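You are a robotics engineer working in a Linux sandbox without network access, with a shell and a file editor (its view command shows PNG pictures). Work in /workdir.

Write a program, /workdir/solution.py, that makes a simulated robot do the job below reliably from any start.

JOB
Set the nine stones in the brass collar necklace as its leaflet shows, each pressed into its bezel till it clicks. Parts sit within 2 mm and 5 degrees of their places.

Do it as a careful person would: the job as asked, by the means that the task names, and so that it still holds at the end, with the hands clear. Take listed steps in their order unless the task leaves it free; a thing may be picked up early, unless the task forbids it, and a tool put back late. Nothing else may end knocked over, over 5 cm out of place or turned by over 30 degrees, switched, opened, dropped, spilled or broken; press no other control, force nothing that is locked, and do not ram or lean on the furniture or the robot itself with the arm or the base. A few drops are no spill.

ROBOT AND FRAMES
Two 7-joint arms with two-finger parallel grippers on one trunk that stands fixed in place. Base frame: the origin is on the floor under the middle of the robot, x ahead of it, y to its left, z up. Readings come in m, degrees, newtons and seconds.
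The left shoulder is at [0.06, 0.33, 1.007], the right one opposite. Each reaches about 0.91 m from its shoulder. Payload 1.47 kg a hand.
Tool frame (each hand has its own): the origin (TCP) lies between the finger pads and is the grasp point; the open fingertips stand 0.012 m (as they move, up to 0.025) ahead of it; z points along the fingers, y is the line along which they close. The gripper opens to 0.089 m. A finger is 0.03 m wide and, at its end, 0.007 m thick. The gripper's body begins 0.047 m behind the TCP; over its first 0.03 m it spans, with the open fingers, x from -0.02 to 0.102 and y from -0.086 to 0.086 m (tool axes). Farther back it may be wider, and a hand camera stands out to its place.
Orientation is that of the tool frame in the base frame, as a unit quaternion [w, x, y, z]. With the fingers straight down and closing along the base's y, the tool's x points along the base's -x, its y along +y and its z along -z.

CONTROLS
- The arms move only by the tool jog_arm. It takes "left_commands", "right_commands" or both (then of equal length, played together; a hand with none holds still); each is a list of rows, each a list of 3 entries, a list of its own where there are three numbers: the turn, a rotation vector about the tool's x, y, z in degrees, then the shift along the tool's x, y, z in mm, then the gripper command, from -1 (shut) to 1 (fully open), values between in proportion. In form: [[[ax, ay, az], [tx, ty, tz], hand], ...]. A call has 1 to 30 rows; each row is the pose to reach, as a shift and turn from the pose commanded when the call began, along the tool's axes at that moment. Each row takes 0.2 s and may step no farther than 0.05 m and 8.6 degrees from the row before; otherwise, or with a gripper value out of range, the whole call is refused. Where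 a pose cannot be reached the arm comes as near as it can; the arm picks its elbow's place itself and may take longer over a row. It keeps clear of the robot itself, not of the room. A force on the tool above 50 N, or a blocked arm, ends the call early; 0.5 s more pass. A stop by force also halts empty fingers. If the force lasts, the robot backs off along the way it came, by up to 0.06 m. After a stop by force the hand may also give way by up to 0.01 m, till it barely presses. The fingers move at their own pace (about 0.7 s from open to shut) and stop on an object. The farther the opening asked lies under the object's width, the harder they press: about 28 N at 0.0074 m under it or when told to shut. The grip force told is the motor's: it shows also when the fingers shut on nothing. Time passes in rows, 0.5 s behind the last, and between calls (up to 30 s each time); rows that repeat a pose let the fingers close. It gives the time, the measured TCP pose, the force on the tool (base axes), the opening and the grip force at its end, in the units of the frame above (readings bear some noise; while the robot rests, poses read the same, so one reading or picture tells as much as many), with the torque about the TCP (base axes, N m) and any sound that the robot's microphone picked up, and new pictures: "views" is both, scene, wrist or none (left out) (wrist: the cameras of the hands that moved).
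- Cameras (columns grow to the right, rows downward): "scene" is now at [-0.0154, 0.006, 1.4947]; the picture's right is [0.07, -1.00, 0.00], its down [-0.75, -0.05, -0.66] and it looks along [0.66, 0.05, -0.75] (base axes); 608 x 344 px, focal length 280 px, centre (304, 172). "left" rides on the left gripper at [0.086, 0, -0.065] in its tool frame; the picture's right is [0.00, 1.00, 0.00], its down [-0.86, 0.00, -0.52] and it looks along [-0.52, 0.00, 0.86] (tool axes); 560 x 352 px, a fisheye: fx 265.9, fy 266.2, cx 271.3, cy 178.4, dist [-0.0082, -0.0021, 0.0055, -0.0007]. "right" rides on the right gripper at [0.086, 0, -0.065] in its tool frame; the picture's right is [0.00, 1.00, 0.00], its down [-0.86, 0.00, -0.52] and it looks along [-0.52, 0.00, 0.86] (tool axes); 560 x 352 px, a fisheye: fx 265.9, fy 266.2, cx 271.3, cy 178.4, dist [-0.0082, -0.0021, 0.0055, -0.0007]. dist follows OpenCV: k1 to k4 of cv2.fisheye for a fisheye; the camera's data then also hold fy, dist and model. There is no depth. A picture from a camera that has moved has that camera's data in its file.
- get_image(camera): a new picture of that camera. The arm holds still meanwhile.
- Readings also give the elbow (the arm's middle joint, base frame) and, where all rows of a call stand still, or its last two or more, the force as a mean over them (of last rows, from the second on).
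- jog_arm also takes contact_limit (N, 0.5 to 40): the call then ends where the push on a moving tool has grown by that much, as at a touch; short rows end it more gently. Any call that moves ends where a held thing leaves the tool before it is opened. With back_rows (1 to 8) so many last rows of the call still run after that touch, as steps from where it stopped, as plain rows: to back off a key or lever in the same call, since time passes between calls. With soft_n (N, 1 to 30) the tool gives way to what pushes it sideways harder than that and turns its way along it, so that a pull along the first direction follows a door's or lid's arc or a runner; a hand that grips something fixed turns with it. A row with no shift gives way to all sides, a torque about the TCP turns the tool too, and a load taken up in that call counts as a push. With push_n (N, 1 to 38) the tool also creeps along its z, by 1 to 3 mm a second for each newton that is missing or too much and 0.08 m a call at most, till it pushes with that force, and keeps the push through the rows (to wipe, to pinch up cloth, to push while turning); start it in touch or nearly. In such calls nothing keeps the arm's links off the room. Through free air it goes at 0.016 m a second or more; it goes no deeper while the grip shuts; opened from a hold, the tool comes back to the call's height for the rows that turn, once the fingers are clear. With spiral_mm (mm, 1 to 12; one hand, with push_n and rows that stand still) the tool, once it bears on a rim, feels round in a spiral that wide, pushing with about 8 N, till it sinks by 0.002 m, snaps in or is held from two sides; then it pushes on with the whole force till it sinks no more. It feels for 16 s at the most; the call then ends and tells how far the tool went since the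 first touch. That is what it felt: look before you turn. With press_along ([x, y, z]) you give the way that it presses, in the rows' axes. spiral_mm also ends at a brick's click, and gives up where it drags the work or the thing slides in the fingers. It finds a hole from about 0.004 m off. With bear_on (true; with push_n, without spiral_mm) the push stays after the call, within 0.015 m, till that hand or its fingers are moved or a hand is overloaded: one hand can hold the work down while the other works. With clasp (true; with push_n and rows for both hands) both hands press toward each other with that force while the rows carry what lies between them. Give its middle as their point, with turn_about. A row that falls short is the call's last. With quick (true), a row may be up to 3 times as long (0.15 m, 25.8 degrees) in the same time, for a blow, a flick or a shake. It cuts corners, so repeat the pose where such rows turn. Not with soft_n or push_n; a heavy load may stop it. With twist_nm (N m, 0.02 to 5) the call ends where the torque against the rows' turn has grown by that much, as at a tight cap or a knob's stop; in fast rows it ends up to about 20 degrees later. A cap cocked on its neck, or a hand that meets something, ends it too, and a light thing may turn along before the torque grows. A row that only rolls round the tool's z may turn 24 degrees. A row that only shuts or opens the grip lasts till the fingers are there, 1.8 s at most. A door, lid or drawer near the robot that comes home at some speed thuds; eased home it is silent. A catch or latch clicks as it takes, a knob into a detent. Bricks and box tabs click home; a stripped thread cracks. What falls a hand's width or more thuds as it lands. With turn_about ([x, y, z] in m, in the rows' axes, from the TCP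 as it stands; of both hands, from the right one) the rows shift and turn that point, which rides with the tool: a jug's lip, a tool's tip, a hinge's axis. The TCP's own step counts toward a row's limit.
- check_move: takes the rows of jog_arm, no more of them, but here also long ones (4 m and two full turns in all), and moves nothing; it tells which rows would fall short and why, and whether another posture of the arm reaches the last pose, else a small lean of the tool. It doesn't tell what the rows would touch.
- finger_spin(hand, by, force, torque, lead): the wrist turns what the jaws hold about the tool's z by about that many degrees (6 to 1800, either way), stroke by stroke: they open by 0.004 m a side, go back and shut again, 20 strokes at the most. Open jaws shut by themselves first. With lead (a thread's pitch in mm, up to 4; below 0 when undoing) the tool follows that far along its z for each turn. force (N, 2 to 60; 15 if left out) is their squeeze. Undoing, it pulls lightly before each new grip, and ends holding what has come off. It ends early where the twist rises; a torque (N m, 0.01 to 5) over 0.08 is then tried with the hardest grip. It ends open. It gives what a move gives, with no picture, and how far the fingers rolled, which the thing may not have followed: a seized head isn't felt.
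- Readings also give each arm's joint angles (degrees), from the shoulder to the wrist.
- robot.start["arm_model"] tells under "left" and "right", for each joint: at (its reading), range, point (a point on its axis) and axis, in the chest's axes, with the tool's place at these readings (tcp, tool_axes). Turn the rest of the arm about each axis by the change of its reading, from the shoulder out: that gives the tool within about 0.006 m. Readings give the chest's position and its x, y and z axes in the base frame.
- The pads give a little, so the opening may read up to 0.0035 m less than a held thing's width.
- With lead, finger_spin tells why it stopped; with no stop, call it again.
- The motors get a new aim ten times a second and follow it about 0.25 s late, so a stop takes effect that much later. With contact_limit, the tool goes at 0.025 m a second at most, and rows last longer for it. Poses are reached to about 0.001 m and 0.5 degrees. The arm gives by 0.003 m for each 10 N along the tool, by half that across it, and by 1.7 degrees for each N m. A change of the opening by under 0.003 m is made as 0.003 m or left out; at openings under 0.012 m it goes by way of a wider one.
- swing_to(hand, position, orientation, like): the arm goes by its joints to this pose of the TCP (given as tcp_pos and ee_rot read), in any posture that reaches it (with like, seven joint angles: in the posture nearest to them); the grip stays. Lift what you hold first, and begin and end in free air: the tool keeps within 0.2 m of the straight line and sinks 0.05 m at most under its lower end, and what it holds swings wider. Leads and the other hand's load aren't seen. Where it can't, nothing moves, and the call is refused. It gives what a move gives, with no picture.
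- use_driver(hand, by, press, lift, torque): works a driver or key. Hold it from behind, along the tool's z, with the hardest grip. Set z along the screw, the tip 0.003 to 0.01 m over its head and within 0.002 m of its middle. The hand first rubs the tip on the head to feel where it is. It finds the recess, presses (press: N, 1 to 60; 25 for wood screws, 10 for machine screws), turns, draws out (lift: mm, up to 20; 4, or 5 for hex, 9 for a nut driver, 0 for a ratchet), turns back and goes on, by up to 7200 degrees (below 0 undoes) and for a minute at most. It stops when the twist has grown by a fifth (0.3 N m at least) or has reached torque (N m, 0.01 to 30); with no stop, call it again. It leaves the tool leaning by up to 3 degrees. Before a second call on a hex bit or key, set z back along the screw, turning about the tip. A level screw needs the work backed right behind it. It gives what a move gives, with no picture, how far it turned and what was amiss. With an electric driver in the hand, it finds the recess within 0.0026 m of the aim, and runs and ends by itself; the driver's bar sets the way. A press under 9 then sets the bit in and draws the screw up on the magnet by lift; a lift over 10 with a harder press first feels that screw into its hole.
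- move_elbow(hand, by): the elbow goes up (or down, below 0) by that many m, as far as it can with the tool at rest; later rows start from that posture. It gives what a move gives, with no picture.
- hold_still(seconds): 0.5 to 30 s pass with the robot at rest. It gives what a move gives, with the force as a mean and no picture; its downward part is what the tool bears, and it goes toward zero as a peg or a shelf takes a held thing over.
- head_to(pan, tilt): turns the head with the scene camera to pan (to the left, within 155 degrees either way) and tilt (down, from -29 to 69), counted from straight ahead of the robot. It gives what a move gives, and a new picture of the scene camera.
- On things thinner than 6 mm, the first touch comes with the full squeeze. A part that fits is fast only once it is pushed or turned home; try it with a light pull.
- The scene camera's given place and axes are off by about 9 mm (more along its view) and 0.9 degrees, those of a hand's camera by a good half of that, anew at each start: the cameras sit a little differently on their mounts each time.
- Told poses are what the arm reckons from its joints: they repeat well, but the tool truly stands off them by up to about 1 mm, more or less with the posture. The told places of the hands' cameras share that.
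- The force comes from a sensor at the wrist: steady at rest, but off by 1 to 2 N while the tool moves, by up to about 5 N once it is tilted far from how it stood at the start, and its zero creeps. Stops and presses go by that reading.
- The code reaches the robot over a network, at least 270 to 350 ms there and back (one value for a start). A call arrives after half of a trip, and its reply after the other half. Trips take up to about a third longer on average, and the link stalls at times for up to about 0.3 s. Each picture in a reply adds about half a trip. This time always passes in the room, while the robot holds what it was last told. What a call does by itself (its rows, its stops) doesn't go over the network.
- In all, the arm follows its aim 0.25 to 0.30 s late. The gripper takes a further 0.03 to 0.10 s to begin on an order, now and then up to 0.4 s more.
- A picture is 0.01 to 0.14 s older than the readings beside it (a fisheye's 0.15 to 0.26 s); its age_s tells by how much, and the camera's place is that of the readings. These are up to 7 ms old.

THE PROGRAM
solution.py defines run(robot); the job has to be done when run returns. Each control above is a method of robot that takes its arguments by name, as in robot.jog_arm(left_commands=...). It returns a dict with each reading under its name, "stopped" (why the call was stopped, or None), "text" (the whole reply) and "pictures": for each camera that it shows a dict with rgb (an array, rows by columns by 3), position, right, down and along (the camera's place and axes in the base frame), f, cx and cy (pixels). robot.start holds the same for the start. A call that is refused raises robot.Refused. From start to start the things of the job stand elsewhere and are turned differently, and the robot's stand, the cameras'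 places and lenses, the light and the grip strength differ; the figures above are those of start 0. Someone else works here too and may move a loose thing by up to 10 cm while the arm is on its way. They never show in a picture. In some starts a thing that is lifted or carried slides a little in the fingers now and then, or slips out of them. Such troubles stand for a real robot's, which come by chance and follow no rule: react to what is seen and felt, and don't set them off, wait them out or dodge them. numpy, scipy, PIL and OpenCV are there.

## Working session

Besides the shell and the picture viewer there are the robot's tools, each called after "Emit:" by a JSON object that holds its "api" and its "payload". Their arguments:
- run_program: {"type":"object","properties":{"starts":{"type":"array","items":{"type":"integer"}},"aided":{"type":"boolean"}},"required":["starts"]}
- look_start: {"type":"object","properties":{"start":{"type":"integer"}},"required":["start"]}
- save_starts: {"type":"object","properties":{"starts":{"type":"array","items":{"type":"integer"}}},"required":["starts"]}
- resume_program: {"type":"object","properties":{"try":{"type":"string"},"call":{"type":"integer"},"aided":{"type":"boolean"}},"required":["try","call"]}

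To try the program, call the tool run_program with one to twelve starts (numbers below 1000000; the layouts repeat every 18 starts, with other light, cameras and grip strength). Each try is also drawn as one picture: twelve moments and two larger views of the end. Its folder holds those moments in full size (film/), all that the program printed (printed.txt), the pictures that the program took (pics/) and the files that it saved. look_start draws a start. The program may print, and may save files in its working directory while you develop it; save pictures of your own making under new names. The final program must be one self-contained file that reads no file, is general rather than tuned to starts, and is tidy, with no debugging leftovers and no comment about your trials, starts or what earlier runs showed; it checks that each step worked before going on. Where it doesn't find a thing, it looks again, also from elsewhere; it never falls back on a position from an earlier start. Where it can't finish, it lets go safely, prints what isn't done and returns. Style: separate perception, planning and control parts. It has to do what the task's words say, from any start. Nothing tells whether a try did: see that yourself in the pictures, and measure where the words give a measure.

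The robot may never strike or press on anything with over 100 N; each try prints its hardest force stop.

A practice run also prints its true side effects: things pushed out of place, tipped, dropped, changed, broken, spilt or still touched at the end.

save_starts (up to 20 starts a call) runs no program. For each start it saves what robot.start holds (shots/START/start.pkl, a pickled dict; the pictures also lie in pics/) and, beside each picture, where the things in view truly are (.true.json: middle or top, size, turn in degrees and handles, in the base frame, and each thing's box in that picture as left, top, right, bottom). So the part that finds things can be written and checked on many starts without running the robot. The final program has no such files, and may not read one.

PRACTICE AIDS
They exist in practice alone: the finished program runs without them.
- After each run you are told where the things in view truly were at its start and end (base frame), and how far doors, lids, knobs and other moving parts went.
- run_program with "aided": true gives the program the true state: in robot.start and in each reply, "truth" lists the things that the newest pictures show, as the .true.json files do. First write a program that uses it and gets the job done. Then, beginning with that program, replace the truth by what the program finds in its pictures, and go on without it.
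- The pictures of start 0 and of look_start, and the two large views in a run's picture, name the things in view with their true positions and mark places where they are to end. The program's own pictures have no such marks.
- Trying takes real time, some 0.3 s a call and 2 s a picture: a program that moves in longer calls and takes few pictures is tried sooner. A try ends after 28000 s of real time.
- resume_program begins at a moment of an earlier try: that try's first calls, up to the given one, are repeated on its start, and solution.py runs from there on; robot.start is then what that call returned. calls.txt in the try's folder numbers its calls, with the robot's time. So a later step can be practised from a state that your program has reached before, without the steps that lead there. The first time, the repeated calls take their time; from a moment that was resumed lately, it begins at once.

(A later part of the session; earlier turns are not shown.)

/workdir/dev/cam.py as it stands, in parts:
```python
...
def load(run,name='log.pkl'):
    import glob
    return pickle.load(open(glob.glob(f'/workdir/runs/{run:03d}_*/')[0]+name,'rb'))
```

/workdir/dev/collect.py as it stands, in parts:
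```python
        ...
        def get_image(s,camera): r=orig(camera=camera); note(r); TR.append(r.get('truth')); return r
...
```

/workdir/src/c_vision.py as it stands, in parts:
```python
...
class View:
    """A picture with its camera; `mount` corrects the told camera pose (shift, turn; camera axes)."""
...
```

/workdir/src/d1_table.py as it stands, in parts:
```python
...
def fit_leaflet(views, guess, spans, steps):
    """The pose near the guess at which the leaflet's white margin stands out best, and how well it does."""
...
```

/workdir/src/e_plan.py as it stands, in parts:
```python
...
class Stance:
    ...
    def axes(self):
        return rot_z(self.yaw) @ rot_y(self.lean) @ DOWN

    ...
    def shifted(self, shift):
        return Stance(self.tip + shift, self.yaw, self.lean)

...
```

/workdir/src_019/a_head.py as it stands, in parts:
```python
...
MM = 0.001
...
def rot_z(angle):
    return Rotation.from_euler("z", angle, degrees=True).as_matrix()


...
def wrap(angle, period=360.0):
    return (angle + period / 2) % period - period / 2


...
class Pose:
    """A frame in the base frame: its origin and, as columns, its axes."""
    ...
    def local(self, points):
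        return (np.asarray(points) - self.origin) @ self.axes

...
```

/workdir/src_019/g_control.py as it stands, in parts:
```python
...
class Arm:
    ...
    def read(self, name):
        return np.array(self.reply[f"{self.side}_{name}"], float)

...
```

Emit:
{"api": "run_program", "payload": {"starts": [5000,5018,5036,5001,5002,5003,5004,5005,5006,5007,5008,5009], "aided": false}}

```text
start 5000: the program ran to its end; ended at 4097 s after 2173 calls; force stops 0; side effects: none; picture: runs/028_start5000/film.png
truly, at the start (base frame, m): brass collar on its setting block middle [0.585, 0.123, 0.758], turned 160.0 degrees; square red stone middle [0.732, 0.328, 0.747], turned -4.0 degrees; round white stone middle [0.709, -0.085, 0.751], turned 70.0 degrees; oval green stone middle [0.525, -0.131, 0.747], turned -17.0 degrees; round pink stone middle [0.526, 0.408, 0.753], turned -28.0 degrees; large purple stone middle [0.52, 0.322, 0.753], turned -65.0 degrees; round pink stone middle [0.531, -0.194, 0.747], turned 111.0 degrees; oval green stone middle [0.622, 0.408, 0.753], turned 140.0 degrees; round white stone middle [0.639, 0.312, 0.753], turned -76.0 degrees; square red stone middle [0.667, -0.123, 0.753], turned 83.0 degrees; grey stone board middle [0.6, 0.376, 0.743], turned -93.0 degrees; blue stone board middle [0.66, -0.15, 0.743], turned -97.0 degrees
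truly, at the end (base frame, m): brass collar on its setting block middle [0.585, 0.123, 0.758], turned 160.0 degrees; square red stone middle [0.782, 0.132, 0.747], turned -11.0 degrees; round white stone middle [0.5, 0.152, 0.779], turned 91.0 degrees; oval green stone middle [0.528, 0.173, 0.779], turned 159.0 degrees; round pink stone middle [0.564, 0.183, 0.779], turned -18.0 degrees; large purple stone middle [0.605, 0.177, 0.779], turned 160.0 degrees; round pink stone middle [0.64, 0.155, 0.779], turned -140.0 degrees; oval green stone middle [0.661, 0.125, 0.779], turned -19.0 degrees; round white stone middle [0.669, 0.09, 0.779], turned -41.0 degrees; square red stone middle [0.481, 0.122, 0.779], turned -110.0 degrees; grey stone board middle [0.6, 0.376, 0.743], turned -93.0 degrees
Trying again: the purple stone has slid in the fingers.
Trying again: stopped in row 2 (right hand): the held thing left the tool; the commanded pose is now the measured one.
Trying again: stopped in row 20 (right hand): the held thing left the tool; the commanded pose is now the measured one.
Trying again: the green stone has slid in the fingers.
Trying again: stopped in row 11 (left hand): the held thing left the tool; the commanded pose is now the measured one.
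Trying again: the fingers missed the red stone.
Trying again: something is in the way of the fingers.
Trying again: neither hand can take the red stone where it lies.
Trying again: neither hand can take the red stone where it lies.
Trying again: the fingers missed the red stone.
Trying again: something is in the way of the fingers.
Trying again: something is in the way of the fingers.
Trying again: neither hand can take the red stone where it lies.
Trying again: neither hand can take the red stone where it lies.
Trying again: neither hand can take the red stone where it lies.
Trying again: neither hand can take the red stone where it lies.
Trying again: neither hand can take the red stone where it lies.
Trying again: neither hand can take the red stone where it lies.
Trying again: neither hand can take the red stone where it lies.
Trying again: neither hand can take the red stone where it lies.
Trying again: neither hand can take the red stone where it lies.
Trying again: neither hand can take the red stone where it lies.
Trying again: neither hand can take the red stone where it lies.
Trying again: neither hand can take the red stone where it lies.
Trying again: neither hand can take the red stone where it lies.
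Trying again: neither hand can take the red stone where it lies.
Trying again: neither hand can take the red stone where it lies.
Trying again: neither hand can take the red stone where it lies.
Trying again: neither hand can take the red stone where it lies.
Not done, these stones are not set: red.

start 5018: the program ran to its end; ended at 1106 s after 544 calls; force stops 0; side effects: none; picture: runs/028_start5018/film.png
truly, at the start (base frame, m): brass collar on its setting block middle [0.585, 0.123, 0.758], turned 160.0 degrees; square red stone middle [0.732, 0.328, 0.747], turned -4.0 degrees; round white stone middle [0.709, -0.085, 0.751], turned 70.0 degrees; oval green stone middle [0.525, -0.131, 0.747], turned -17.0 degrees; round pink stone middle [0.526, 0.408, 0.753], turned -28.0 degrees; large purple stone middle [0.52, 0.322, 0.753], turned -65.0 degrees; round pink stone middle [0.531, -0.194, 0.747], turned 111.0 degrees; oval green stone middle [0.622, 0.408, 0.753], turned 140.0 degrees; round white stone middle [0.639, 0.312, 0.753], turned -76.0 degrees; square red stone middle [0.667, -0.123, 0.753], turned 83.0 degrees; blue stone board middle [0.66, -0.15, 0.743], turned -97.0 degrees; grey stone board middle [0.6, 0.376, 0.743], turned -93.0 degrees
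truly, at the end (base frame, m): brass collar on its setting block middle [0.586, 0.124, 0.758], turned 160.0 degrees; square red stone middle [0.481, 0.123, 0.779], turned -20.0 degrees; round white stone middle [0.67, 0.091, 0.779], turned 161.0 degrees; oval green stone middle [0.529, 0.174, 0.779], turned 160.0 degrees; round pink stone middle [0.564, 0.184, 0.779], turned 7.0 degrees; large purple stone middle [0.606, 0.178, 0.779], turned -20.0 degrees; round pink stone middle [0.641, 0.156, 0.779], turned -162.0 degrees; oval green stone middle [0.661, 0.126, 0.779], turned 161.0 degrees; round white stone middle [0.5, 0.153, 0.779], turned 74.0 degrees; square red stone middle [0.665, 0.056, 0.779], turned -20.0 degrees; grey stone board middle [0.6, 0.376, 0.743], turned -93.0 degrees
Trying again: stopped in row 7 (left hand): the held thing left the tool; the commanded pose is now the measured one.
All nine stones are set.

start 5036: the program ran to its end; ended at 1089 s after 546 calls; force stops 0; side effects: none; picture: runs/028_start5036/film.png
truly, at the start (base frame, m): brass collar on its setting block middle [0.585, 0.123, 0.758], turned 160.0 degrees; square red stone middle [0.731, 0.328, 0.747], turned -3.0 degrees; round white stone middle [0.709, -0.085, 0.751], turned 70.0 degrees; oval green stone middle [0.525, -0.131, 0.747], turned -17.0 degrees; round pink stone middle [0.526, 0.408, 0.753], turned -28.0 degrees; large purple stone middle [0.52, 0.322, 0.753], turned -65.0 degrees; round pink stone middle [0.531, -0.194, 0.747], turned 111.0 degrees; oval green stone middle [0.622, 0.408, 0.753], turned 140.0 degrees; round white stone middle [0.639, 0.312, 0.753], turned -76.0 degrees; square red stone middle [0.667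, -0.123, 0.753], turned 83.0 degrees; grey stone board middle [0.6, 0.376, 0.743], turned -93.0 degrees; blue stone board middle [0.66, -0.15, 0.743], turned -97.0 degrees
truly, at the end (base frame, m): brass collar on its setting block middle [0.586, 0.124, 0.758], turned 160.0 degrees; square red stone middle [0.481, 0.123, 0.779], turned 70.0 degrees; round white stone middle [0.5, 0.153, 0.779], turned -124.0 degrees; oval green stone middle [0.529, 0.174, 0.779], turned 161.0 degrees; round pink stone middle [0.564, 0.184, 0.779], turned 10.0 degrees; large purple stone middle [0.605, 0.178, 0.779], turned -20.0 degrees; round pink stone middle [0.641, 0.156, 0.779], turned -147.0 degrees; oval green stone middle [0.661, 0.126, 0.779], turned -20.0 degrees; round white stone middle [0.67, 0.091, 0.779], turned 129.0 degrees; square red stone middle [0.665, 0.056, 0.779], turned -110.0 degrees; grey stone board middle [0.6, 0.376, 0.743], turned -93.0 degrees
Trying again: no red stone lies where one was seen.
All nine stones are set.

start 5001: the program ran to its end; ended at 984 s after 482 calls; force stops 0; side effects: none; picture: runs/028_start5001/film.png
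truly, at the start (base frame, m): brass collar on its setting block middle [0.58, -0.081, 0.758], turned 96.0 degrees; square red stone middle [0.551, 0.107, 0.753], turned -7.0 degrees; round white stone middle [0.513, -0.345, 0.753], turned -110.0 degrees; oval green stone middle [0.562, -0.262, 0.753], turned 75.0 degrees; round pink stone middle [0.451, 0.167, 0.751], turned -69.0 degrees; large purple stone middle [0.532, 0.196, 0.753], turned 29.0 degrees; round pink stone middle [0.628, -0.37, 0.753], turned -26.0 degrees; oval green stone middle [0.653, 0.222, 0.751], turned -28.0 degrees; round white stone middle [0.486, 0.209, 0.753], turned 85.0 degrees; square red stone middle [0.648, -0.312, 0.753], turned -23.0 degrees; blue stone board middle [0.546, -0.313, 0.743], turned -87.0 degrees; grey stone board middle [0.563, 0.16, 0.743], turned -98.0 degrees; necklace leaflet middle [0.833, -0.155, 0.873], turned -89.0 degrees; crank handle middle [0.665, 0.429, 0.759], turned -90.0 degrees
truly, at the end (base frame, m): brass collar on its setting block middle [0.58, -0.081, 0.758], turned 96.0 degrees; square red stone middle [0.534, 0.013, 0.779], turned 95.0 degrees; round white stone middle [0.588, -0.17, 0.779], turned -9.0 degrees; oval green stone middle [0.615, -0.148, 0.779], turned 96.0 degrees; round pink stone middle [0.633, -0.116, 0.779], turned -77.0 degrees; large purple stone middle [0.638, -0.075, 0.779], turned -83.0 degrees; round pink stone middle [0.625, -0.035, 0.779], turned 170.0 degrees; oval green stone middle [0.601, -0.008, 0.779], turned -84.0 degrees; round white stone middle [0.569, 0.009, 0.779], turned 138.0 degrees; square red stone middle [0.554, -0.182, 0.779], turned 96.0 degrees; blue stone board middle [0.546, -0.313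, 0.743], turned -87.0 degrees; crank handle middle [0.665, 0.429, 0.759], turned -90.0 degrees; empty yellow core middle [0.735, 0.46, 0.771], turned -90.0 degrees; grey stone board middle [0.563, 0.16, 0.743], turned -98.0 degrees
Trying again: stopped in row 4 (right hand): the held thing left the tool; the commanded pose is now the measured one.
All nine stones are set.

start 5002: the program ran to its end; ended at 1037 s after 522 calls; force stops 0; side effects: none; picture: runs/028_start5002/film.png
truly, at the start (base frame, m): brass collar on its setting block middle [0.519, -0.076, 0.758], turned -96.0 degrees; square red stone middle [0.546, 0.243, 0.751], turned -110.0 degrees; round white stone middle [0.584, -0.304, 0.753], turned -108.0 degrees; oval green stone middle [0.608, -0.365, 0.747], turned -21.0 degrees; round pink stone middle [0.529, 0.133, 0.753], turned 15.0 degrees; large purple stone middle [0.483, 0.129, 0.753], turned -10.0 degrees; round pink stone middle [0.469, -0.307, 0.753], turned 129.0 degrees; oval green stone middle [0.612, 0.24, 0.751], turned 95.0 degrees; round white stone middle [0.395, 0.122, 0.751], turned -17.0 degrees; square red stone middle [0.44, -0.341, 0.753], turned -80.0 degrees; blue stone board middle [0.481, -0.339, 0.743], turned -107.0 degrees; grey stone board middle [0.504, 0.17, 0.743], turned -87.0 degrees
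truly, at the end (base frame, m): brass collar on its setting block middle [0.519, -0.076, 0.758], turned -96.0 degrees; square red stone middle [0.567, 0.017, 0.779], turned -96.0 degrees; round white stone middle [0.511, -0.166, 0.779], turned -52.0 degrees; oval green stone middle [0.5, -0.003, 0.779], turned -96.0 degrees; round pink stone middle [0.475, -0.03, 0.779], turned 19.0 degrees; large purple stone middle [0.462, -0.069, 0.779], turned 82.0 degrees; round pink stone middle [0.466, -0.111, 0.779], turned 144.0 degrees; oval green stone middle [0.484, -0.143, 0.779], turned 84.0 degrees; round white stone middle [0.531, 0.014, 0.779], turned -80.0 degrees; square red stone middle [0.545, -0.177, 0.779], turned -6.0 degrees; blue stone board middle [0.481, -0.339, 0.743], turned -107.0 degrees; crank handle middle [0.615, 0.429, 0.759], turned -90.0 degrees; empty yellow core middle [0.685, 0.46, 0.771], turned -90.0 degrees; spindle cap middle [0.685, 0.4, 0.747], turned 90.0 degrees; grey stone board middle [0.504, 0.17, 0.743], turned -87.0 degrees; winder base middle [0.665, 0.675, 0.773], turned -90.0 degrees
Trying again: no pink stone lies where one was seen.
All nine stones are set.

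start 5003: the program ran to its end; ended at 842 s after 416 calls; force stops 0; side effects: none; picture: runs/028_start5003/film.png
truly, at the start (base frame, m): brass collar on its setting block middle [0.63, -0.074, 0.758], turned 1.0 degrees; square red stone middle [0.764, 0.153, 0.747], turned -122.0 degrees; round white stone middle [0.73, -0.319, 0.753], turned 171.0 degrees; oval green stone middle [0.565, -0.344, 0.753], turned -17.0 degrees; round pink stone middle [0.562, 0.259, 0.753], turned -31.0 degrees; large purple stone middle [0.688, 0.26, 0.753], turned -91.0 degrees; round pink stone middle [0.613, -0.28, 0.753], turned -169.0 degrees; oval green stone middle [0.656, 0.156, 0.751], turned -119.0 degrees; round white stone middle [0.604, 0.154, 0.751], turned -60.0 degrees; square red stone middle [0.618, -0.236, 0.753], turned -74.0 degrees; blue stone board middle [0.632, -0.28, 0.743], turned -76.0 degrees
truly, at the end (base frame, m): brass collar on its setting block middle [0.63, -0.074, 0.758], turned 1.0 degrees; square red stone middle [0.728, -0.036, 0.779], turned -90.0 degrees; oval green stone middle [0.56, -0.103, 0.779], turned 180.0 degrees; round pink stone middle [0.671, -0.123, 0.779], turned 28.0 degrees; large purple stone middle [0.631, -0.132, 0.779], turned 0.0 degrees; round pink stone middle [0.59, -0.124, 0.779], turned -94.0 degrees; oval green stone middle [0.701, -0.101, 0.779], turned -180.0 degrees; round white stone middle [0.72, -0.071, 0.779], turned 12.0 degrees; blue stone board middle [0.632, -0.28, 0.743], turned -76.0 degrees
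All nine stones are set.

start 5004: the program ran to its end; ended at 1080 s after 537 calls; force stops 0; side effects: none; picture: runs/028_start5004/film.png
truly, at the start (base frame, m): brass collar on its setting block middle [0.645, 0.011, 0.758], turned 2.0 degrees; square red stone middle [0.599, 0.209, 0.752], turned -17.0 degrees; round white stone middle [0.605, -0.291, 0.753], turned 168.0 degrees; oval green stone middle [0.621, -0.245, 0.753], turned 3.0 degrees; round pink stone middle [0.684, 0.338, 0.753], turned 43.0 degrees; large purple stone middle [0.537, 0.346, 0.751], turned -102.0 degrees; round pink stone middle [0.617, -0.174, 0.752], turned -165.0 degrees; oval green stone middle [0.751, 0.26, 0.753], turned 51.0 degrees; round white stone middle [0.7, 0.296, 0.753], turned -67.0 degrees; square red stone middle [0.758, -0.195, 0.751], turned 117.0 degrees; grey stone board middle [0.649, 0.283, 0.743], turned -85.0 degrees; blue stone board middle [0.655, -0.251, 0.743], turned -100.0 degrees
truly, at the end (base frame, m): brass collar on its setting block middle [0.645, 0.01, 0.758], turned 2.0 degrees; square red stone middle [0.546, 0.043, 0.779], turned 92.0 degrees; round white stone middle [0.555, 0.009, 0.779], turned -155.0 degrees; oval green stone middle [0.576, -0.02, 0.779], turned 180.0 degrees; round pink stone middle [0.688, -0.037, 0.779], turned 95.0 degrees; large purple stone middle [0.647, -0.048, 0.779], turned -178.0 degrees; round pink stone middle [0.606, -0.04, 0.779], turned -104.0 degrees; oval green stone middle [0.717, -0.015, 0.779], turned 0.0 degrees; round white stone middle [0.735, 0.015, 0.779], turned 44.0 degrees; grey stone board middle [0.649, 0.283, 0.743], turned -85.0 degrees
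Trying again: the green stone has slid in the fingers.
Trying again: no white stone lies where one was seen.
All nine stones are set.

start 5005: the program ran to its end; ended at 907 s after 468 calls; force stops 0; side effects: none; picture: runs/028_start5005/film.png
truly, at the start (base frame, m): brass collar on its setting block middle [0.569, -0.043, 0.758], turned -86.0 degrees; square red stone middle [0.509, 0.188, 0.753], turned 99.0 degrees; round white stone middle [0.56, -0.227, 0.753], turned -96.0 degrees; oval green stone middle [0.479, -0.236, 0.753], turned -8.0 degrees; round pink stone middle [0.625, 0.184, 0.751], turned 78.0 degrees; large purple stone middle [0.559, 0.25, 0.753], turned -25.0 degrees; round pink stone middle [0.482, -0.288, 0.753], turned 17.0 degrees; oval green stone middle [0.473, 0.166, 0.753], turned 140.0 degrees; round white stone middle [0.477, 0.254, 0.753], turned -23.0 degrees; square red stone middle [0.597, -0.235, 0.753], turned -169.0 degrees; grey stone board middle [0.528, 0.239, 0.743], turned -79.0 degrees; blue stone board middle [0.575, -0.272, 0.743], turned -92.0 degrees
truly, at the end (base frame, m): brass collar on its setting block middle [0.569, -0.042, 0.758], turned -86.0 degrees; square red stone middle [0.6, 0.058, 0.779], turned 94.0 degrees; round white stone middle [0.577, -0.132, 0.779], turned -113.0 degrees; oval green stone middle [0.546, -0.114, 0.779], turned 96.0 degrees; round pink stone middle [0.518, -0.005, 0.779], turned 52.0 degrees; large purple stone middle [0.512, -0.046, 0.779], turned -87.0 degrees; round pink stone middle [0.523, -0.086, 0.779], turned 37.0 degrees; oval green stone middle [0.537, 0.026, 0.779], turned -86.0 degrees; round white stone middle [0.565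, 0.048, 0.779], turned -41.0 degrees; square red stone middle [0.612, -0.138, 0.779], turned -86.0 degrees; grey stone board middle [0.528, 0.239, 0.743], turned -79.0 degrees; blue stone board middle [0.575, -0.272, 0.743], turned -92.0 degrees; crank handle middle [0.665, 0.479, 0.759], turned -90.0 degrees; empty yellow core middle [0.735, 0.51, 0.771], turned -90.0 degrees
Trying again: no purple stone lies where one was seen.
Trying again: the green stone has slid in the fingers.
Trying again: stopped in row 4 (right hand): the held thing left the tool; the commanded pose is now the measured one.
All nine stones are set.

start 5006: the program ran to its end; ended at 835 s after 443 calls; force stops 0; side effects: none; picture: runs/028_start5006/film.png
truly, at the start (base frame, m): brass collar on its setting block middle [0.589, 0.019, 0.758], turned -92.0 degrees; square red stone middle [0.517, 0.202, 0.75], turned -44.0 degrees; round white stone middle [0.71, -0.294, 0.747], turned -26.0 degrees; oval green stone middle [0.648, -0.233, 0.753], turned 40.0 degrees; round pink stone middle [0.495, 0.305, 0.753], turned -99.0 degrees; large purple stone middle [0.669, 0.311, 0.751], turned 177.0 degrees; round pink stone middle [0.506, -0.218, 0.753], turned 134.0 degrees; oval green stone middle [0.598, 0.281, 0.753], turned 20.0 degrees; round white stone middle [0.489, 0.244, 0.753], turned 80.0 degrees; square red stone middle [0.642, -0.168, 0.753], turned -143.0 degrees; grey stone board middle [0.555, 0.292, 0.743], turned -73.0 degrees; blue stone board middle [0.574, -0.221, 0.743], turned -95.0 degrees; crank handle middle [0.715, 0.529, 0.759], turned -90.0 degrees; spindle cap middle [0.785, 0.5, 0.747], turned 90.0 degrees; empty yellow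 core middle [0.785, 0.56, 0.771], turned -90.0 degrees; necklace leaflet middle [0.874, 0.069, 0.873], turned -98.0 degrees
truly, at the end (base frame, m): brass collar on its setting block middle [0.589, 0.019, 0.758], turned -92.0 degrees; square red stone middle [0.628, 0.116, 0.779], turned -2.0 degrees; round white stone middle [0.588, -0.071, 0.779], turned 21.0 degrees; oval green stone middle [0.559, -0.051, 0.779], turned 88.0 degrees; round pink stone middle [0.541, 0.061, 0.779], turned 172.0 degrees; large purple stone middle [0.531, 0.02, 0.779], turned 89.0 degrees; round pink stone middle [0.539, -0.02, 0.779], turned 53.0 degrees; oval green stone middle [0.563, 0.09, 0.779], turned 89.0 degrees; round white stone middle [0.593, 0.109, 0.779], turned 16.0 degrees; square red stone middle [0.623, -0.08, 0.779], turned -91.0 degrees; grey stone board middle [0.555, 0.292, 0.743], turned -73.0 degrees; blue stone board middle [0.574, -0.221, 0.743], turned -95.0 degrees; crank handle middle [0.715, 0.529, 0.759], turned -90.0 degrees
All nine stones are set.

start 5007: the program ran to its end; ended at 826 s after 403 calls; force stops 0; side effects: none; picture: runs/028_start5007/film.png
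truly, at the start (base frame, m): brass collar on its setting block middle [0.472, 0.094, 0.758], turned 25.0 degrees; square red stone middle [0.443, 0.36, 0.753], turned 67.0 degrees; round white stone middle [0.401, -0.115, 0.753], turned -147.0 degrees; oval green stone middle [0.474, -0.098, 0.753], turned -161.0 degrees; round pink stone middle [0.432, 0.29, 0.753], turned -90.0 degrees; large purple stone middle [0.474, 0.275, 0.753], turned 1.0 degrees; round pink stone middle [0.589, -0.179, 0.753], turned 112.0 degrees; oval green stone middle [0.545, 0.264, 0.753], turned -48.0 degrees; round white stone middle [0.612, 0.365, 0.751], turned -122.0 degrees; square red stone middle [0.498, -0.186, 0.753], turned 28.0 degrees; blue stone board middle [0.503, -0.156, 0.743], turned -87.0 degrees; grey stone board middle [0.5, 0.32, 0.743], turned -90.0 degrees; crank handle middle [0.615, 0.579, 0.759], turned -90.0 degrees; spindle cap middle [0.685, 0.55, 0.747], turned 90.0 degrees; necklace leaflet middle [0.775, -0.003, 0.873], turned -90.0 degrees; empty yellow core middle [0.685, 0.61, 0.771], turned -90.0 degrees
truly, at the end (base frame, m): brass collar on its setting block middle [0.473, 0.094, 0.758], turned 25.0 degrees; square red stone middle [0.546, 0.168, 0.779], turned 25.0 degrees; round white stone middle [0.39, 0.058, 0.779], turned -120.0 degrees; oval green stone middle [0.421, 0.039, 0.779], turned 25.0 degrees; round pink stone middle [0.53, 0.067, 0.779], turned 125.0 degrees; large purple stone middle [0.497, 0.041, 0.779], turned -155.0 degrees; round pink stone middle [0.457, 0.032, 0.779], turned -158.0 degrees; oval green stone middle [0.548, 0.098, 0.779], turned -155.0 degrees; round white stone middle [0.554, 0.134, 0.779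], turned 152.0 degrees; square red stone middle [0.369, 0.086, 0.779], turned 25.0 degrees; grey stone board middle [0.5, 0.32, 0.743], turned -90.0 degrees; crank handle middle [0.615, 0.579, 0.759], turned -90.0 degrees; spindle cap middle [0.685, 0.55, 0.747], turned 90.0 degrees; empty yellow core middle [0.685, 0.61, 0.771], turned -90.0 degrees; blue stone board middle [0.503, -0.156, 0.743], turned -87.0 degrees
All nine stones are set.

start 5008: the program ran to its end; ended at 956 s after 484 calls; force stops 0; side effects: none; picture: runs/028_start5008/film.png
truly, at the start (base frame, m): brass collar on its setting block middle [0.467, -0.075, 0.758], turned -148.0 degrees; square red stone middle [0.544, 0.238, 0.75], turned 167.0 degrees; round white stone middle [0.416, -0.278, 0.753], turned -49.0 degrees; oval green stone middle [0.523, -0.354, 0.753], turned -39.0 degrees; round pink stone middle [0.392, 0.121, 0.751], turned 141.0 degrees; large purple stone middle [0.476, 0.236, 0.751], turned -44.0 degrees; round pink stone middle [0.471, -0.31, 0.753], turned -149.0 degrees; oval green stone middle [0.403, 0.189, 0.753], turned 86.0 degrees; round white stone middle [0.472, 0.168, 0.753], turned 39.0 degrees; square red stone middle [0.392, -0.311, 0.753], turned -8.0 degrees; blue stone board middle [0.484, -0.343, 0.743], turned -107.0 degrees; grey stone board middle [0.502, 0.163, 0.743], turned -89.0 degrees; necklace leaflet middle [0.75, 0.012, 0.873], turned -91.0 degrees
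truly, at the end (base frame, m): brass collar on its setting block middle [0.467, -0.075, 0.758], turned -148.0 degrees; square red stone middle [0.569, -0.054, 0.779], turned 122.0 degrees; round white stone middle [0.391, -0.124, 0.779], turned 22.0 degrees; oval green stone middle [0.392, -0.088, 0.779], turned 31.0 degrees; round pink stone middle [0.475, -0.012, 0.779], turned 61.0 degrees; large purple stone middle [0.436, -0.026, 0.779], turned -148.0 degrees; round pink stone middle [0.406, -0.055, 0.779], turned -79.0 degrees; oval green stone middle [0.512, -0.014, 0.779], turned -146.0 degrees; round white stone middle [0.544, -0.029, 0.779], turned 58.0 degrees; square red stone middle [0.403, -0.158, 0.779], turned 122.0 degrees; blue stone board middle [0.484, -0.343, 0.743], turned -107.0 degrees; crank handle middle [0.615, 0.429, 0.759], turned -90.0 degrees; empty yellow core middle [0.685, 0.46, 0.771], turned -90.0 degrees; spindle cap middle [0.685, 0.4, 0.747], turned 90.0 degrees; grey stone board middle [0.503, 0.163, 0.743], turned -89.0 degrees; winder base middle [0.665, 0.675, 0.773], turned -90.0 degrees
Trying again: no white stone lies where one was seen.
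All nine stones are set.

start 5009: the program ran to its end; ended at 1062 s after 559 calls; force stops 0; side effects: none; picture: runs/028_start5009/film.png
truly, at the start (base frame, m): brass collar on its setting block middle [0.533, -0.002, 0.758], turned -12.0 degrees; square red stone middle [0.587, 0.187, 0.753], turned 164.0 degrees; round white stone middle [0.474, -0.339, 0.753], turned 34.0 degrees; oval green stone middle [0.65, -0.195, 0.747], turned 94.0 degrees; round pink stone middle [0.44, 0.229, 0.753], turned -120.0 degrees; large purple stone middle [0.53, 0.261, 0.753], turned -154.0 degrees; round pink stone middle [0.591, -0.306, 0.753], turned 129.0 degrees; oval green stone middle [0.469, 0.158, 0.753], turned 9.0 degrees; round white stone middle [0.583, 0.264, 0.753], turned -145.0 degrees; square red stone middle [0.492, -0.216, 0.75], turned -86.0 degrees; blue stone board middle [0.512, -0.288, 0.743], turned -81.0 degrees; grey stone board middle [0.516, 0.204, 0.743], turned -91.0 degrees
truly, at the end (base frame, m): brass collar on its setting block middle [0.533, -0.002, 0.758], turned -12.0 degrees; square red stone middle [0.445, 0.054, 0.779], turned 78.0 degrees; round white stone middle [0.622, -0.019, 0.779], turned 155.0 degrees; oval green stone middle [0.596, -0.044, 0.779], turned 166.0 degrees; round pink stone middle [0.483, -0.042, 0.779], turned -39.0 degrees; large purple stone middle [0.521, -0.059, 0.779], turned -11.0 degrees; round pink stone middle [0.563, -0.059, 0.779], turned -135.0 degrees; oval green stone middle [0.458, -0.015, 0.779], turned -12.0 degrees; round white stone middle [0.445, 0.019, 0.779], turned -91.0 degrees; square red stone middle [0.636, 0.013, 0.779], turned 78.0 degrees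; blue stone board middle [0.512, -0.288, 0.743], turned -81.0 degrees; crank handle middle [0.665, 0.479, 0.759], turned -90.0 degrees; grey stone board middle [0.516, 0.204, 0.743], turned -91.0 degrees; empty yellow core middle [0.735, 0.51, 0.771], turned -90.0 degrees
Trying again: the purple stone has slid in the fingers.
Trying again: stopped in row 5 (left hand): the held thing left the tool; the commanded pose is now the measured one.
Trying again: the green stone has slid in the fingers.
Trying again: the red stone slipped out of the fingers.
All nine stones are set.
```

```bash
cd /workdir && cp solution.py solution_028.py && cp -r src src_028 && python3 - <<'EOF'
import glob,cv2,numpy as np,re
d='runs/028_start5000'
ps=sorted([p for p in glob.glob(d+'/pics/*.png') if 'scene' not in p],key=lambda p:int(re.findall(r'(\d+)_[a-z]+\.png',p)[0]))
print(len(ps))
ims=[]
for p in ps[112:152]:
    a=cv2.resize(cv2.imread(p),(280,176),interpolation=cv2.INTER_AREA); cv2.putText(a,p.split('/')[-1][:-4],(4,16),0,.55,(0,255,255),2); ims.append(a)
cv2.imwrite('/tmp/m.png',np.vstack([np.hstack(ims[i:i+5]) for i in range(0,40,5)]))
EOF
```

```text
803
```

View /tmp/m.png

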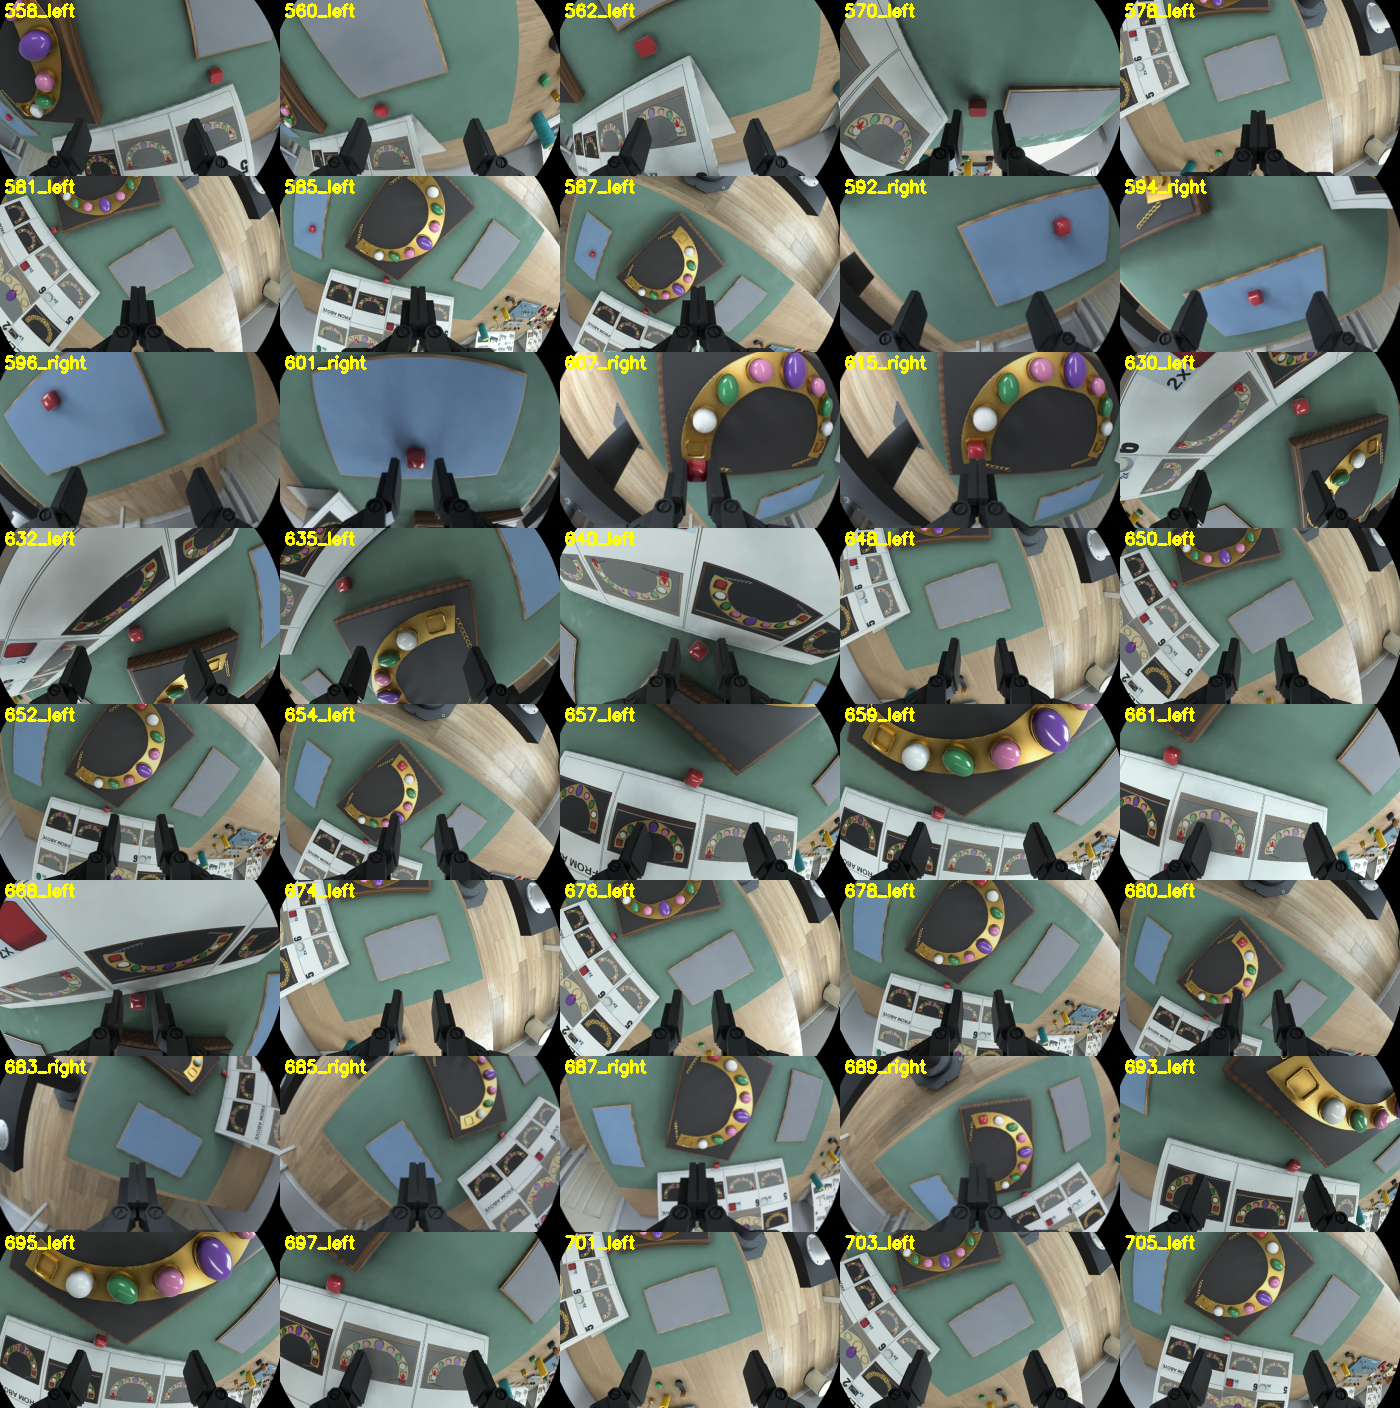

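```bash
cd /workdir && python3 - <<'EOF'
import glob,re
d='runs/028_start5000'
ps=sorted([p for p in glob.glob(d+'/pics/*.png') if 'scene' not in p],key=lambda p:int(re.findall(r'(\d+)_[a-z]+\.png',p)[0]))
C=[l.split() for l in open(d+'/calls.txt')]
G=[c[0] for c in C if c[-1]=='get_image']
ps=[p for p in ps if not p.split('/')[-1].startswith('000')]
print(len(G),len(ps))
M={p.split('/')[-1][:-4]:g for p,g in zip(ps,G)}
for k in('570_left','635_left','640_left','648_left','657_left','668_left','674_left','693_left'): print(k,M[k])
i=int(M['640_left']); print(C[i-3:i+7])
EOF
cat > solution.py <<'EOF'
def run(robot):
    print("\n".join(l[:260] for l in robot.start["text"].splitlines() if not l.startswith(("right", "chest", "head"))))
EOF
```

```text
801 801
570_left 514
635_left 576
640_left 581
648_left 589
657_left 598
668_left 608
674_left 614
693_left 633
[['579', '1161.0', 's', 'jog_arm'], ['580', '1164.3', 's', 'jog_arm'], ['581', '1164.6', 's', 'get_image'], ['582', '1168.9', 's', 'jog_arm'], ['583', '1170.2', 's', 'jog_arm'], ['584', '1172.2', 's', 'jog_arm'], ['585', '1174.9', 's', 'jog_arm'], ['586', '1176.7', 's', 'jog_arm'], ['587', '1182.8', 's', 'jog_arm'], ['588', '1184.4', 's', 'jog_arm']]
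```

Emit:
{"api": "resume_program", "payload": {"try": "028_start5000", "call": 584}}

```text
start 5000: the program ran to its end; ended at 1172 s after 0 calls; force stops 0; side effects: stone is still touched; picture: runs/029_start5000/film.png
truly, at the start (base frame, m): brass collar on its setting block middle [0.585, 0.123, 0.758], turned 160.0 degrees; square red stone middle [0.732, 0.328, 0.747], turned -4.0 degrees; round white stone middle [0.709, -0.085, 0.751], turned 70.0 degrees; oval green stone middle [0.525, -0.131, 0.747], turned -17.0 degrees; round pink stone middle [0.526, 0.408, 0.753], turned -28.0 degrees; large purple stone middle [0.52, 0.322, 0.753], turned -65.0 degrees; round pink stone middle [0.531, -0.194, 0.747], turned 111.0 degrees; oval green stone middle [0.622, 0.408, 0.753], turned 140.0 degrees; round white stone middle [0.639, 0.312, 0.753], turned -76.0 degrees; square red stone middle [0.667, -0.123, 0.753], turned 83.0 degrees; grey stone board middle [0.6, 0.376, 0.743], turned -93.0 degrees; blue stone board middle [0.66, -0.15, 0.743], turned -97.0 degrees
truly, at the end (base frame, m): brass collar on its setting block middle [0.585, 0.123, 0.758], turned 160.0 degrees; square red stone middle [0.775, 0.128, 0.747], turned -8.0 degrees; round white stone middle [0.5, 0.152, 0.779], turned 91.0 degrees; oval green stone middle [0.528, 0.173, 0.779], turned 159.0 degrees; round pink stone middle [0.564, 0.183, 0.779], turned -18.0 degrees; large purple stone middle [0.605, 0.177, 0.779], turned 160.0 degrees; round pink stone middle [0.64, 0.155, 0.779], turned -140.0 degrees; oval green stone middle [0.661, 0.125, 0.779], turned -19.0 degrees; round white stone middle [0.669, 0.09, 0.779], turned -41.0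 degrees; square red stone middle [0.481, 0.122, 0.779], turned -110.0 degrees; necklace leaflet middle [0.88, 0.154, 0.873], turned -87.0 degrees; blue stone board middle [0.66, -0.15, 0.743], turned -97.0 degrees; grey stone board middle [0.6, 0.376, 0.743], turned -93.0 degrees
time_s: 1172.2
left_tcp_pos: [0.765, 0.1223, 0.7781]
left_ee_rot: [-0.045, 0.951, 0.169, 0.256]
left_ft_force: [-0.6, -0.5, 5.5]
left_mean force: [-0.87, -0.63, 4.41]
left_ft_torque: [0.0, -0.03, -0.01]
left_opening: 0.0
left_grasp_force: 22.5
left_joint angles: [38.7, 56.1, -26.0, 80.0, -1.1, 25.4, 48.6]
left_elbow: [0.2851, 0.179, 1.1311]
left joints allow a turn about the tool's z of: [250.0, -150.0]
```

```bash
cd /workdir && cp solution_028.py solution.py && cat dev/r5.py | head -50; cat > dev/l1.py <<'EOF'
import pickle,glob,sys,types,numpy as np
m=types.ModuleType('m'); sys.modules['m']=m
exec(''.join(open(f).read() for f in sorted(glob.glob('/workdir/src/[a-h]*.py'))),m.__dict__); globals().update({k:v for k,v in m.__dict__.items() if not k.startswith('__')})
np.set_printoptions(precision=1,suppress=True)
def fine(views,guess,spans,steps):
    keep=m.leaflet_border; m.leaflet_border=lambda g:keep(steps[0])
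    try: return fit_leaflet(views,guess,spans,steps)
    finally: m.leaflet_border=keep
for p in sorted(glob.glob('/workdir/runs/015_start*/log.pkl')+glob.glob('/workdir/runs/017_start1?/log.pkl')):
    L=pickle.load(open(p,'rb'))
    T=[t for e in L[:18] for t in e['truth'] if t['name']=='necklace leaflet']
    if not T: continue
    t=T[0]; true=Pose(np.array(t['centre'][:2]+[.74]),rot_z(t['yaw']+90))
    mounts={e['side']:e['mount'] for e in L}
    out=[]
    for idx in (range(0,4),range(9,13)):
        vs=[View(L[i]['pic'],mounts[L[i]['side']]) for i in idx]
        g=true.shifted(-true.axes[:,0]*.09)
        a,s=fit_leaflet(vs,g,(.045,.045,5),(3*MM,3*MM,1.0)); b,s2=fine(vs,a,(5*MM,4*MM,1.0),(1*MM,2*MM,.25))
        out.append('%s %.1f (%.2f) -> %s %.1f (%.2f)'%(true.local(a.origin)[:2]*1000,wrap(a.yaw-true.yaw),s,true.local(b.origin)[:2]*1000,wrap(b.yaw-true.yaw),s2))
    print(p[14:-8],t['size'],' | '.join(out))
EOF
timeout 500 python3 dev/l1.py
```

```text
from kin import *
import json,sys,time
from multiprocessing import Pool
exec(open('/workdir/src/g_control.py').read()); exec(open('/workdir/src/h_job.py').read())
def world(s):
    d=json.load(open(sorted(glob.glob(f'/workdir/shots/{s}/pics/*scene*.true.json'))[0])); d=d if isinstance(d,list) else d['things']
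    c=[t for t in d if 'setting block' in t['name']][0]; 
    L=pickle.load(open(sorted(glob.glob(f'/workdir/runs/01[57]_start{s}/log.pkl'))[0],'rb'))
    lt=[t for e in L for t in e['truth'] if 'leaflet' in t['name'] and 'collar' in t['name'].lower()] or [t for e in L for t in e['truth'] if 'leaflet' in t['name']]
    lt=min(lt,key=lambda t:abs(t['centre'][1]-c['centre'][1]))
    collar=Pose(np.append(c['centre'][:2]-(rot_z(c['yaw'])[:2,:2]@BLOCK_CENTRE),0.772),rot_z(c['yaw']))
    lp=Pose(np.array(lt['centre'][:2]+[0.74]),rot_z(lt['yaw']+90)); lp=lp.shifted(lp.axes[:,0]*-0.095)
    return Table(collar,lp,np.array([[.3,-.4],[.9,.5]],np.float32)+[0,c['centre'][1]])
class J(Job):
    def __init__(s,t,side): s.table=t; s.arm=type('A',(),{'side':side})
def drive(side,q,cur,goal,t,log):
    goal=unwound(side,cur,q[6],goal); L=leaflet_points(t.leaflet)
    for s in route(side,cur,goal,TRAVEL_Z,0.03,L):
        q,e=track(side,q,s.tool); log.append((q[5],abs(q[2]),e,clearance(s,0.03,L),lowest_corner(s,0.03,BODY)))
    return q,goal
def work(s):
    rng=np.random.default_rng(s); t=world(s); out=[]
    for k,kind in enumerate(KINDS):
        t.done=[(K,a) for K in KINDS[:k+1] for a in K.bezel_angles]; t.done.pop(-1-int(rng.integers(len(kind.bezel_angles))))
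        spot=t.pad_spot(); st=Stone(kind,Pose(spot+UP*0.0075,rot_z(rng.uniform(0,360))@rot_y(rng.choice([179,160] if len(sys.argv)>1 else [179]))))
        line='%2d %-6s'%(s,kind.name)
        for step in range(3):
            t0=time.time()
            try: c=J(t,rng.choice(['left','right'])).plan(st,False)
            except Trouble as e: line+=' NONE'; break
            after=Stone(kind,c.put.tool.times(c.pick.tool.inverse().times(st.pose)))
            q,_=nominal(c.side,clear_of_table(c.pick)); log=[]
            q,cur=drive(c.side,q,clear_of_table(c.pick),clear_of_table(c.put),t,log)
            if not c.into_bezel:
                V=stone_views(c.side,after.pose.origin,cur.yaw,t.furniture()); q,cur=drive(c.side,q,cur,V[0] if V else parking(c.side),t,log)
            log=np.array(log)
            line+=' | %4.1f %s %3d>%3d t%3.0f'%(c.cost,c.side[0],c.pick.lean,c.put.lean,after.pose.tilt)
            if not c.into_bezel: line+=' f%.0f'%((after.lowest-spot[2])/MM)
            if log[:,0].min()<15 or log[:,1].max()>45 or log[:,2].max()>.003 or log[:,3].min()<.006 or log[:,4].min()<0.8: line+=' !(%.0f %.0f %.3f %.3f %.3f)'%(log[:,0].min(),log[:,1].max(),log[:,2].max(),log[:,3].min(),log[:,4].min())
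            if time.time()-t0>6: line+=' %.0fs'%(time.time()-t0)
            if c.into_bezel: break
            ax=after.pose.axes; n=ax[:,2]; goal=UP if after.pose.tilt<50 else unit(n*[1,1,0]) if after.pose.tilt<110 else n
            w=np.cross(n,goal); ax=rot_z(rng.normal(0,5))@rot_vec(unit(w)*np.arcsin(np.linalg.norm(w)))@ax
            st=Stone(kind,Pose(after.pose.origin,ax),after.pose.tilt<50); st.pose=st.pose.shifted(UP*(spot[2]-st.lowest))
        out.append(line)
    return '\n'.join(out)
if __name__=='__main__':
    for r in Pool(2).imap(work,range(18)): print(r,flush=True)
015_start0 [0.42, 0.193, 0.265] [-96.   -0.3] 0.0 (0.46) -> [-94.9  -2.3] 0.5 (0.34) | [-96.   -0.3] 1.0 (0.44) -> [-94.   -0.2] 0.5 (0.37)
015_start10 [0.42, 0.193, 0.265] [-96.   -0.7] 0.0 (0.43) -> [-93.2   1.6] -0.2 (0.37) | [-96.   -0.7] -1.0 (0.45) -> [-94.5  -4.6] -0.8 (0.37)
015_start11 [0.42, 0.193, 0.265] [-93.4  -2.5] 0.0 (0.39) -> [-94.4  -2.3] 0.2 (0.29) | [-96.4  -2. ] 0.0 (0.37) -> [-95.7  -4.2] 0.0 (0.21)
015_start12 [0.42, 0.193, 0.265] [-93.    0.1] 1.0 (0.41) -> [-92.  -2.] 0.0 (0.33) | [-96.    0.1] 0.0 (0.45) -> [-95.    0.1] 0.5 (0.31)
015_start14 [0.42, 0.193, 0.265] [-96.    0.4] 0.0 (0.45) -> [-94.1  -1.7] -0.2 (0.35) | [-96.    0.4] 0.0 (0.45) -> [-95.1  -1.6] -0.2 (0.37)
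015_start2 [0.42, 0.193, 0.265] [-95.9  -0.8] 0.0 (0.46) -> [-94.2   1.4] 0.2 (0.38) | [-93.   -0.4] -1.0 (0.44) -> [-93.2   1.6] -0.5 (0.34)
015_start3 [0.42, 0.193, 0.265] [-96.   0.] 0.0 (0.37) -> [-94.  -4.] 0.2 (0.24) | [-93.   3.] 0.0 (0.40) -> [-94.   3.] 0.5 (0.25)
015_start5 [0.42, 0.193, 0.265] [-96.1  -2.7] 0.0 (0.41) -> [-94.3  -4.8] -0.2 (0.31) | [-96.1  -2.7] -1.0 (0.43) -> [-96.   -0.7] -0.8 (0.35)
015_start6 [0.42, 0.193, 0.265] [-96.   -0.1] 0.0 (0.36) -> [-96.   -2.1] 0.2 (0.27) | [-96.   -0.1] 0.0 (0.42) -> [-94.   -0.1] 0.8 (0.32)
015_start7 [0.42, 0.193, 0.265] [-96.4  -1.9] 0.0 (0.43) -> [-93.5  -2.4] 0.0 (0.32) | [-96.4  -1.9] 0.0 (0.43) -> [-94.8  -4.2] 0.0 (0.31)
015_start8 [0.42, 0.193, 0.265] [-93.5  -2.4] 0.0 (0.41) -> [-92.1  -0.6] 0.0 (0.34) | [-95.9   1. ] -1.0 (0.38) -> [-95.9   1. ] -0.2 (0.23)
015_start9 [0.42, 0.193, 0.265] [-93.   -0.5] 1.0 (0.42) -> [-91.6  -2.3] 0.0 (0.34) | [-92.4  -3.5] 0.0 (0.39) -> [-91.8  -1.3] -0.5 (0.31)
017_start11 [0.42, 0.193, 0.265] [-95.9   0.9] 0.0 (0.40) -> [-94.6  -3.3] 0.5 (0.28) | [-96.4  -2. ] 0.0 (0.37) -> [-95.   -6.3] 0.2 (0.20)
017_start13 [0.42, 0.193, 0.265] [-96.    0.4] 0.0 (0.47) -> [-94.1  -1.7] -0.5 (0.39) | [-96.    0.4] 0.0 (0.48) -> [-93.9   2.3] 0.0 (0.39)
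017_start14 [0.42, 0.193, 0.265] [-96.    0.4] 0.0 (0.43) -> [-93.3  -3.8] -0.2 (0.34) | [-96.    0.4] 0.0 (0.44) -> [-95.1  -1.6] -0.2 (0.36)
017_start15 [0.42, 0.193, 0.265] [-96.1  -2.9] -1.0 (0.43) -> [-93.1  -4.9] -0.8 (0.32) | [-93.    0.1] -1.0 (0.41) -> [-92.1  -4. ] -0.2 (0.35)
017_start16 [0.42, 0.193, 0.265] [-92.6  -3.4] 0.0 (0.41) -> [-93.5  -3.5] 0.0 (0.27) | [-93.   -0.4] -1.0 (0.41) -> [-92.4  -4.4] 0.0 (0.30)
017_start17 [0.42, 0.193, 0.265] [-96.4  -2.1] 0.0 (0.41) -> [-94.1  -0.4] 0.0 (0.30) | [-95.9   0.8] 0.0 (0.42) -> [-95.9   0.8] 0.2 (0.29)
```

```bash
cd /workdir && cat > solution.py <<'EOF'
import numpy as np
from scipy.spatial.transform import Rotation
np.set_printoptions(precision=1,suppress=True)
def run(robot):
    w,x,y,z=robot.start["left_ee_rot"]; R=Rotation.from_quat([x,y,z,w]).as_matrix()
    def show(n,r):
        T=robot.get_image(camera="left")["truth"]
        p=np.array(r["left_tcp_pos"])
        print(n,'tip',(p+R[:,2]*.025)*1000,'low',(p+R[:,2]*.025-R[:,0]*.015)*1000,r["left_ft_force"],r["stopped"],[(t['centre'],t['yaw'],t['tilt']) for t in T if ('red stone' in t['name'] and t['centre'][0]>.7) or 'leaflet' in t['name']])
    v=lambda *a:(R.T@a).tolist()
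    show("start",robot.start)
    for k in range(4):
        show("drag",robot.jog_arm(left_commands=[[[0,0,0],v(-d,0,0),-1] for d in (2,4,6,6)]))
    show("up",robot.jog_arm(left_commands=[[[0,0,0],v(0,0,d),-1] for d in (15,30,30)]))
EOF
```

```text
(no output)
```

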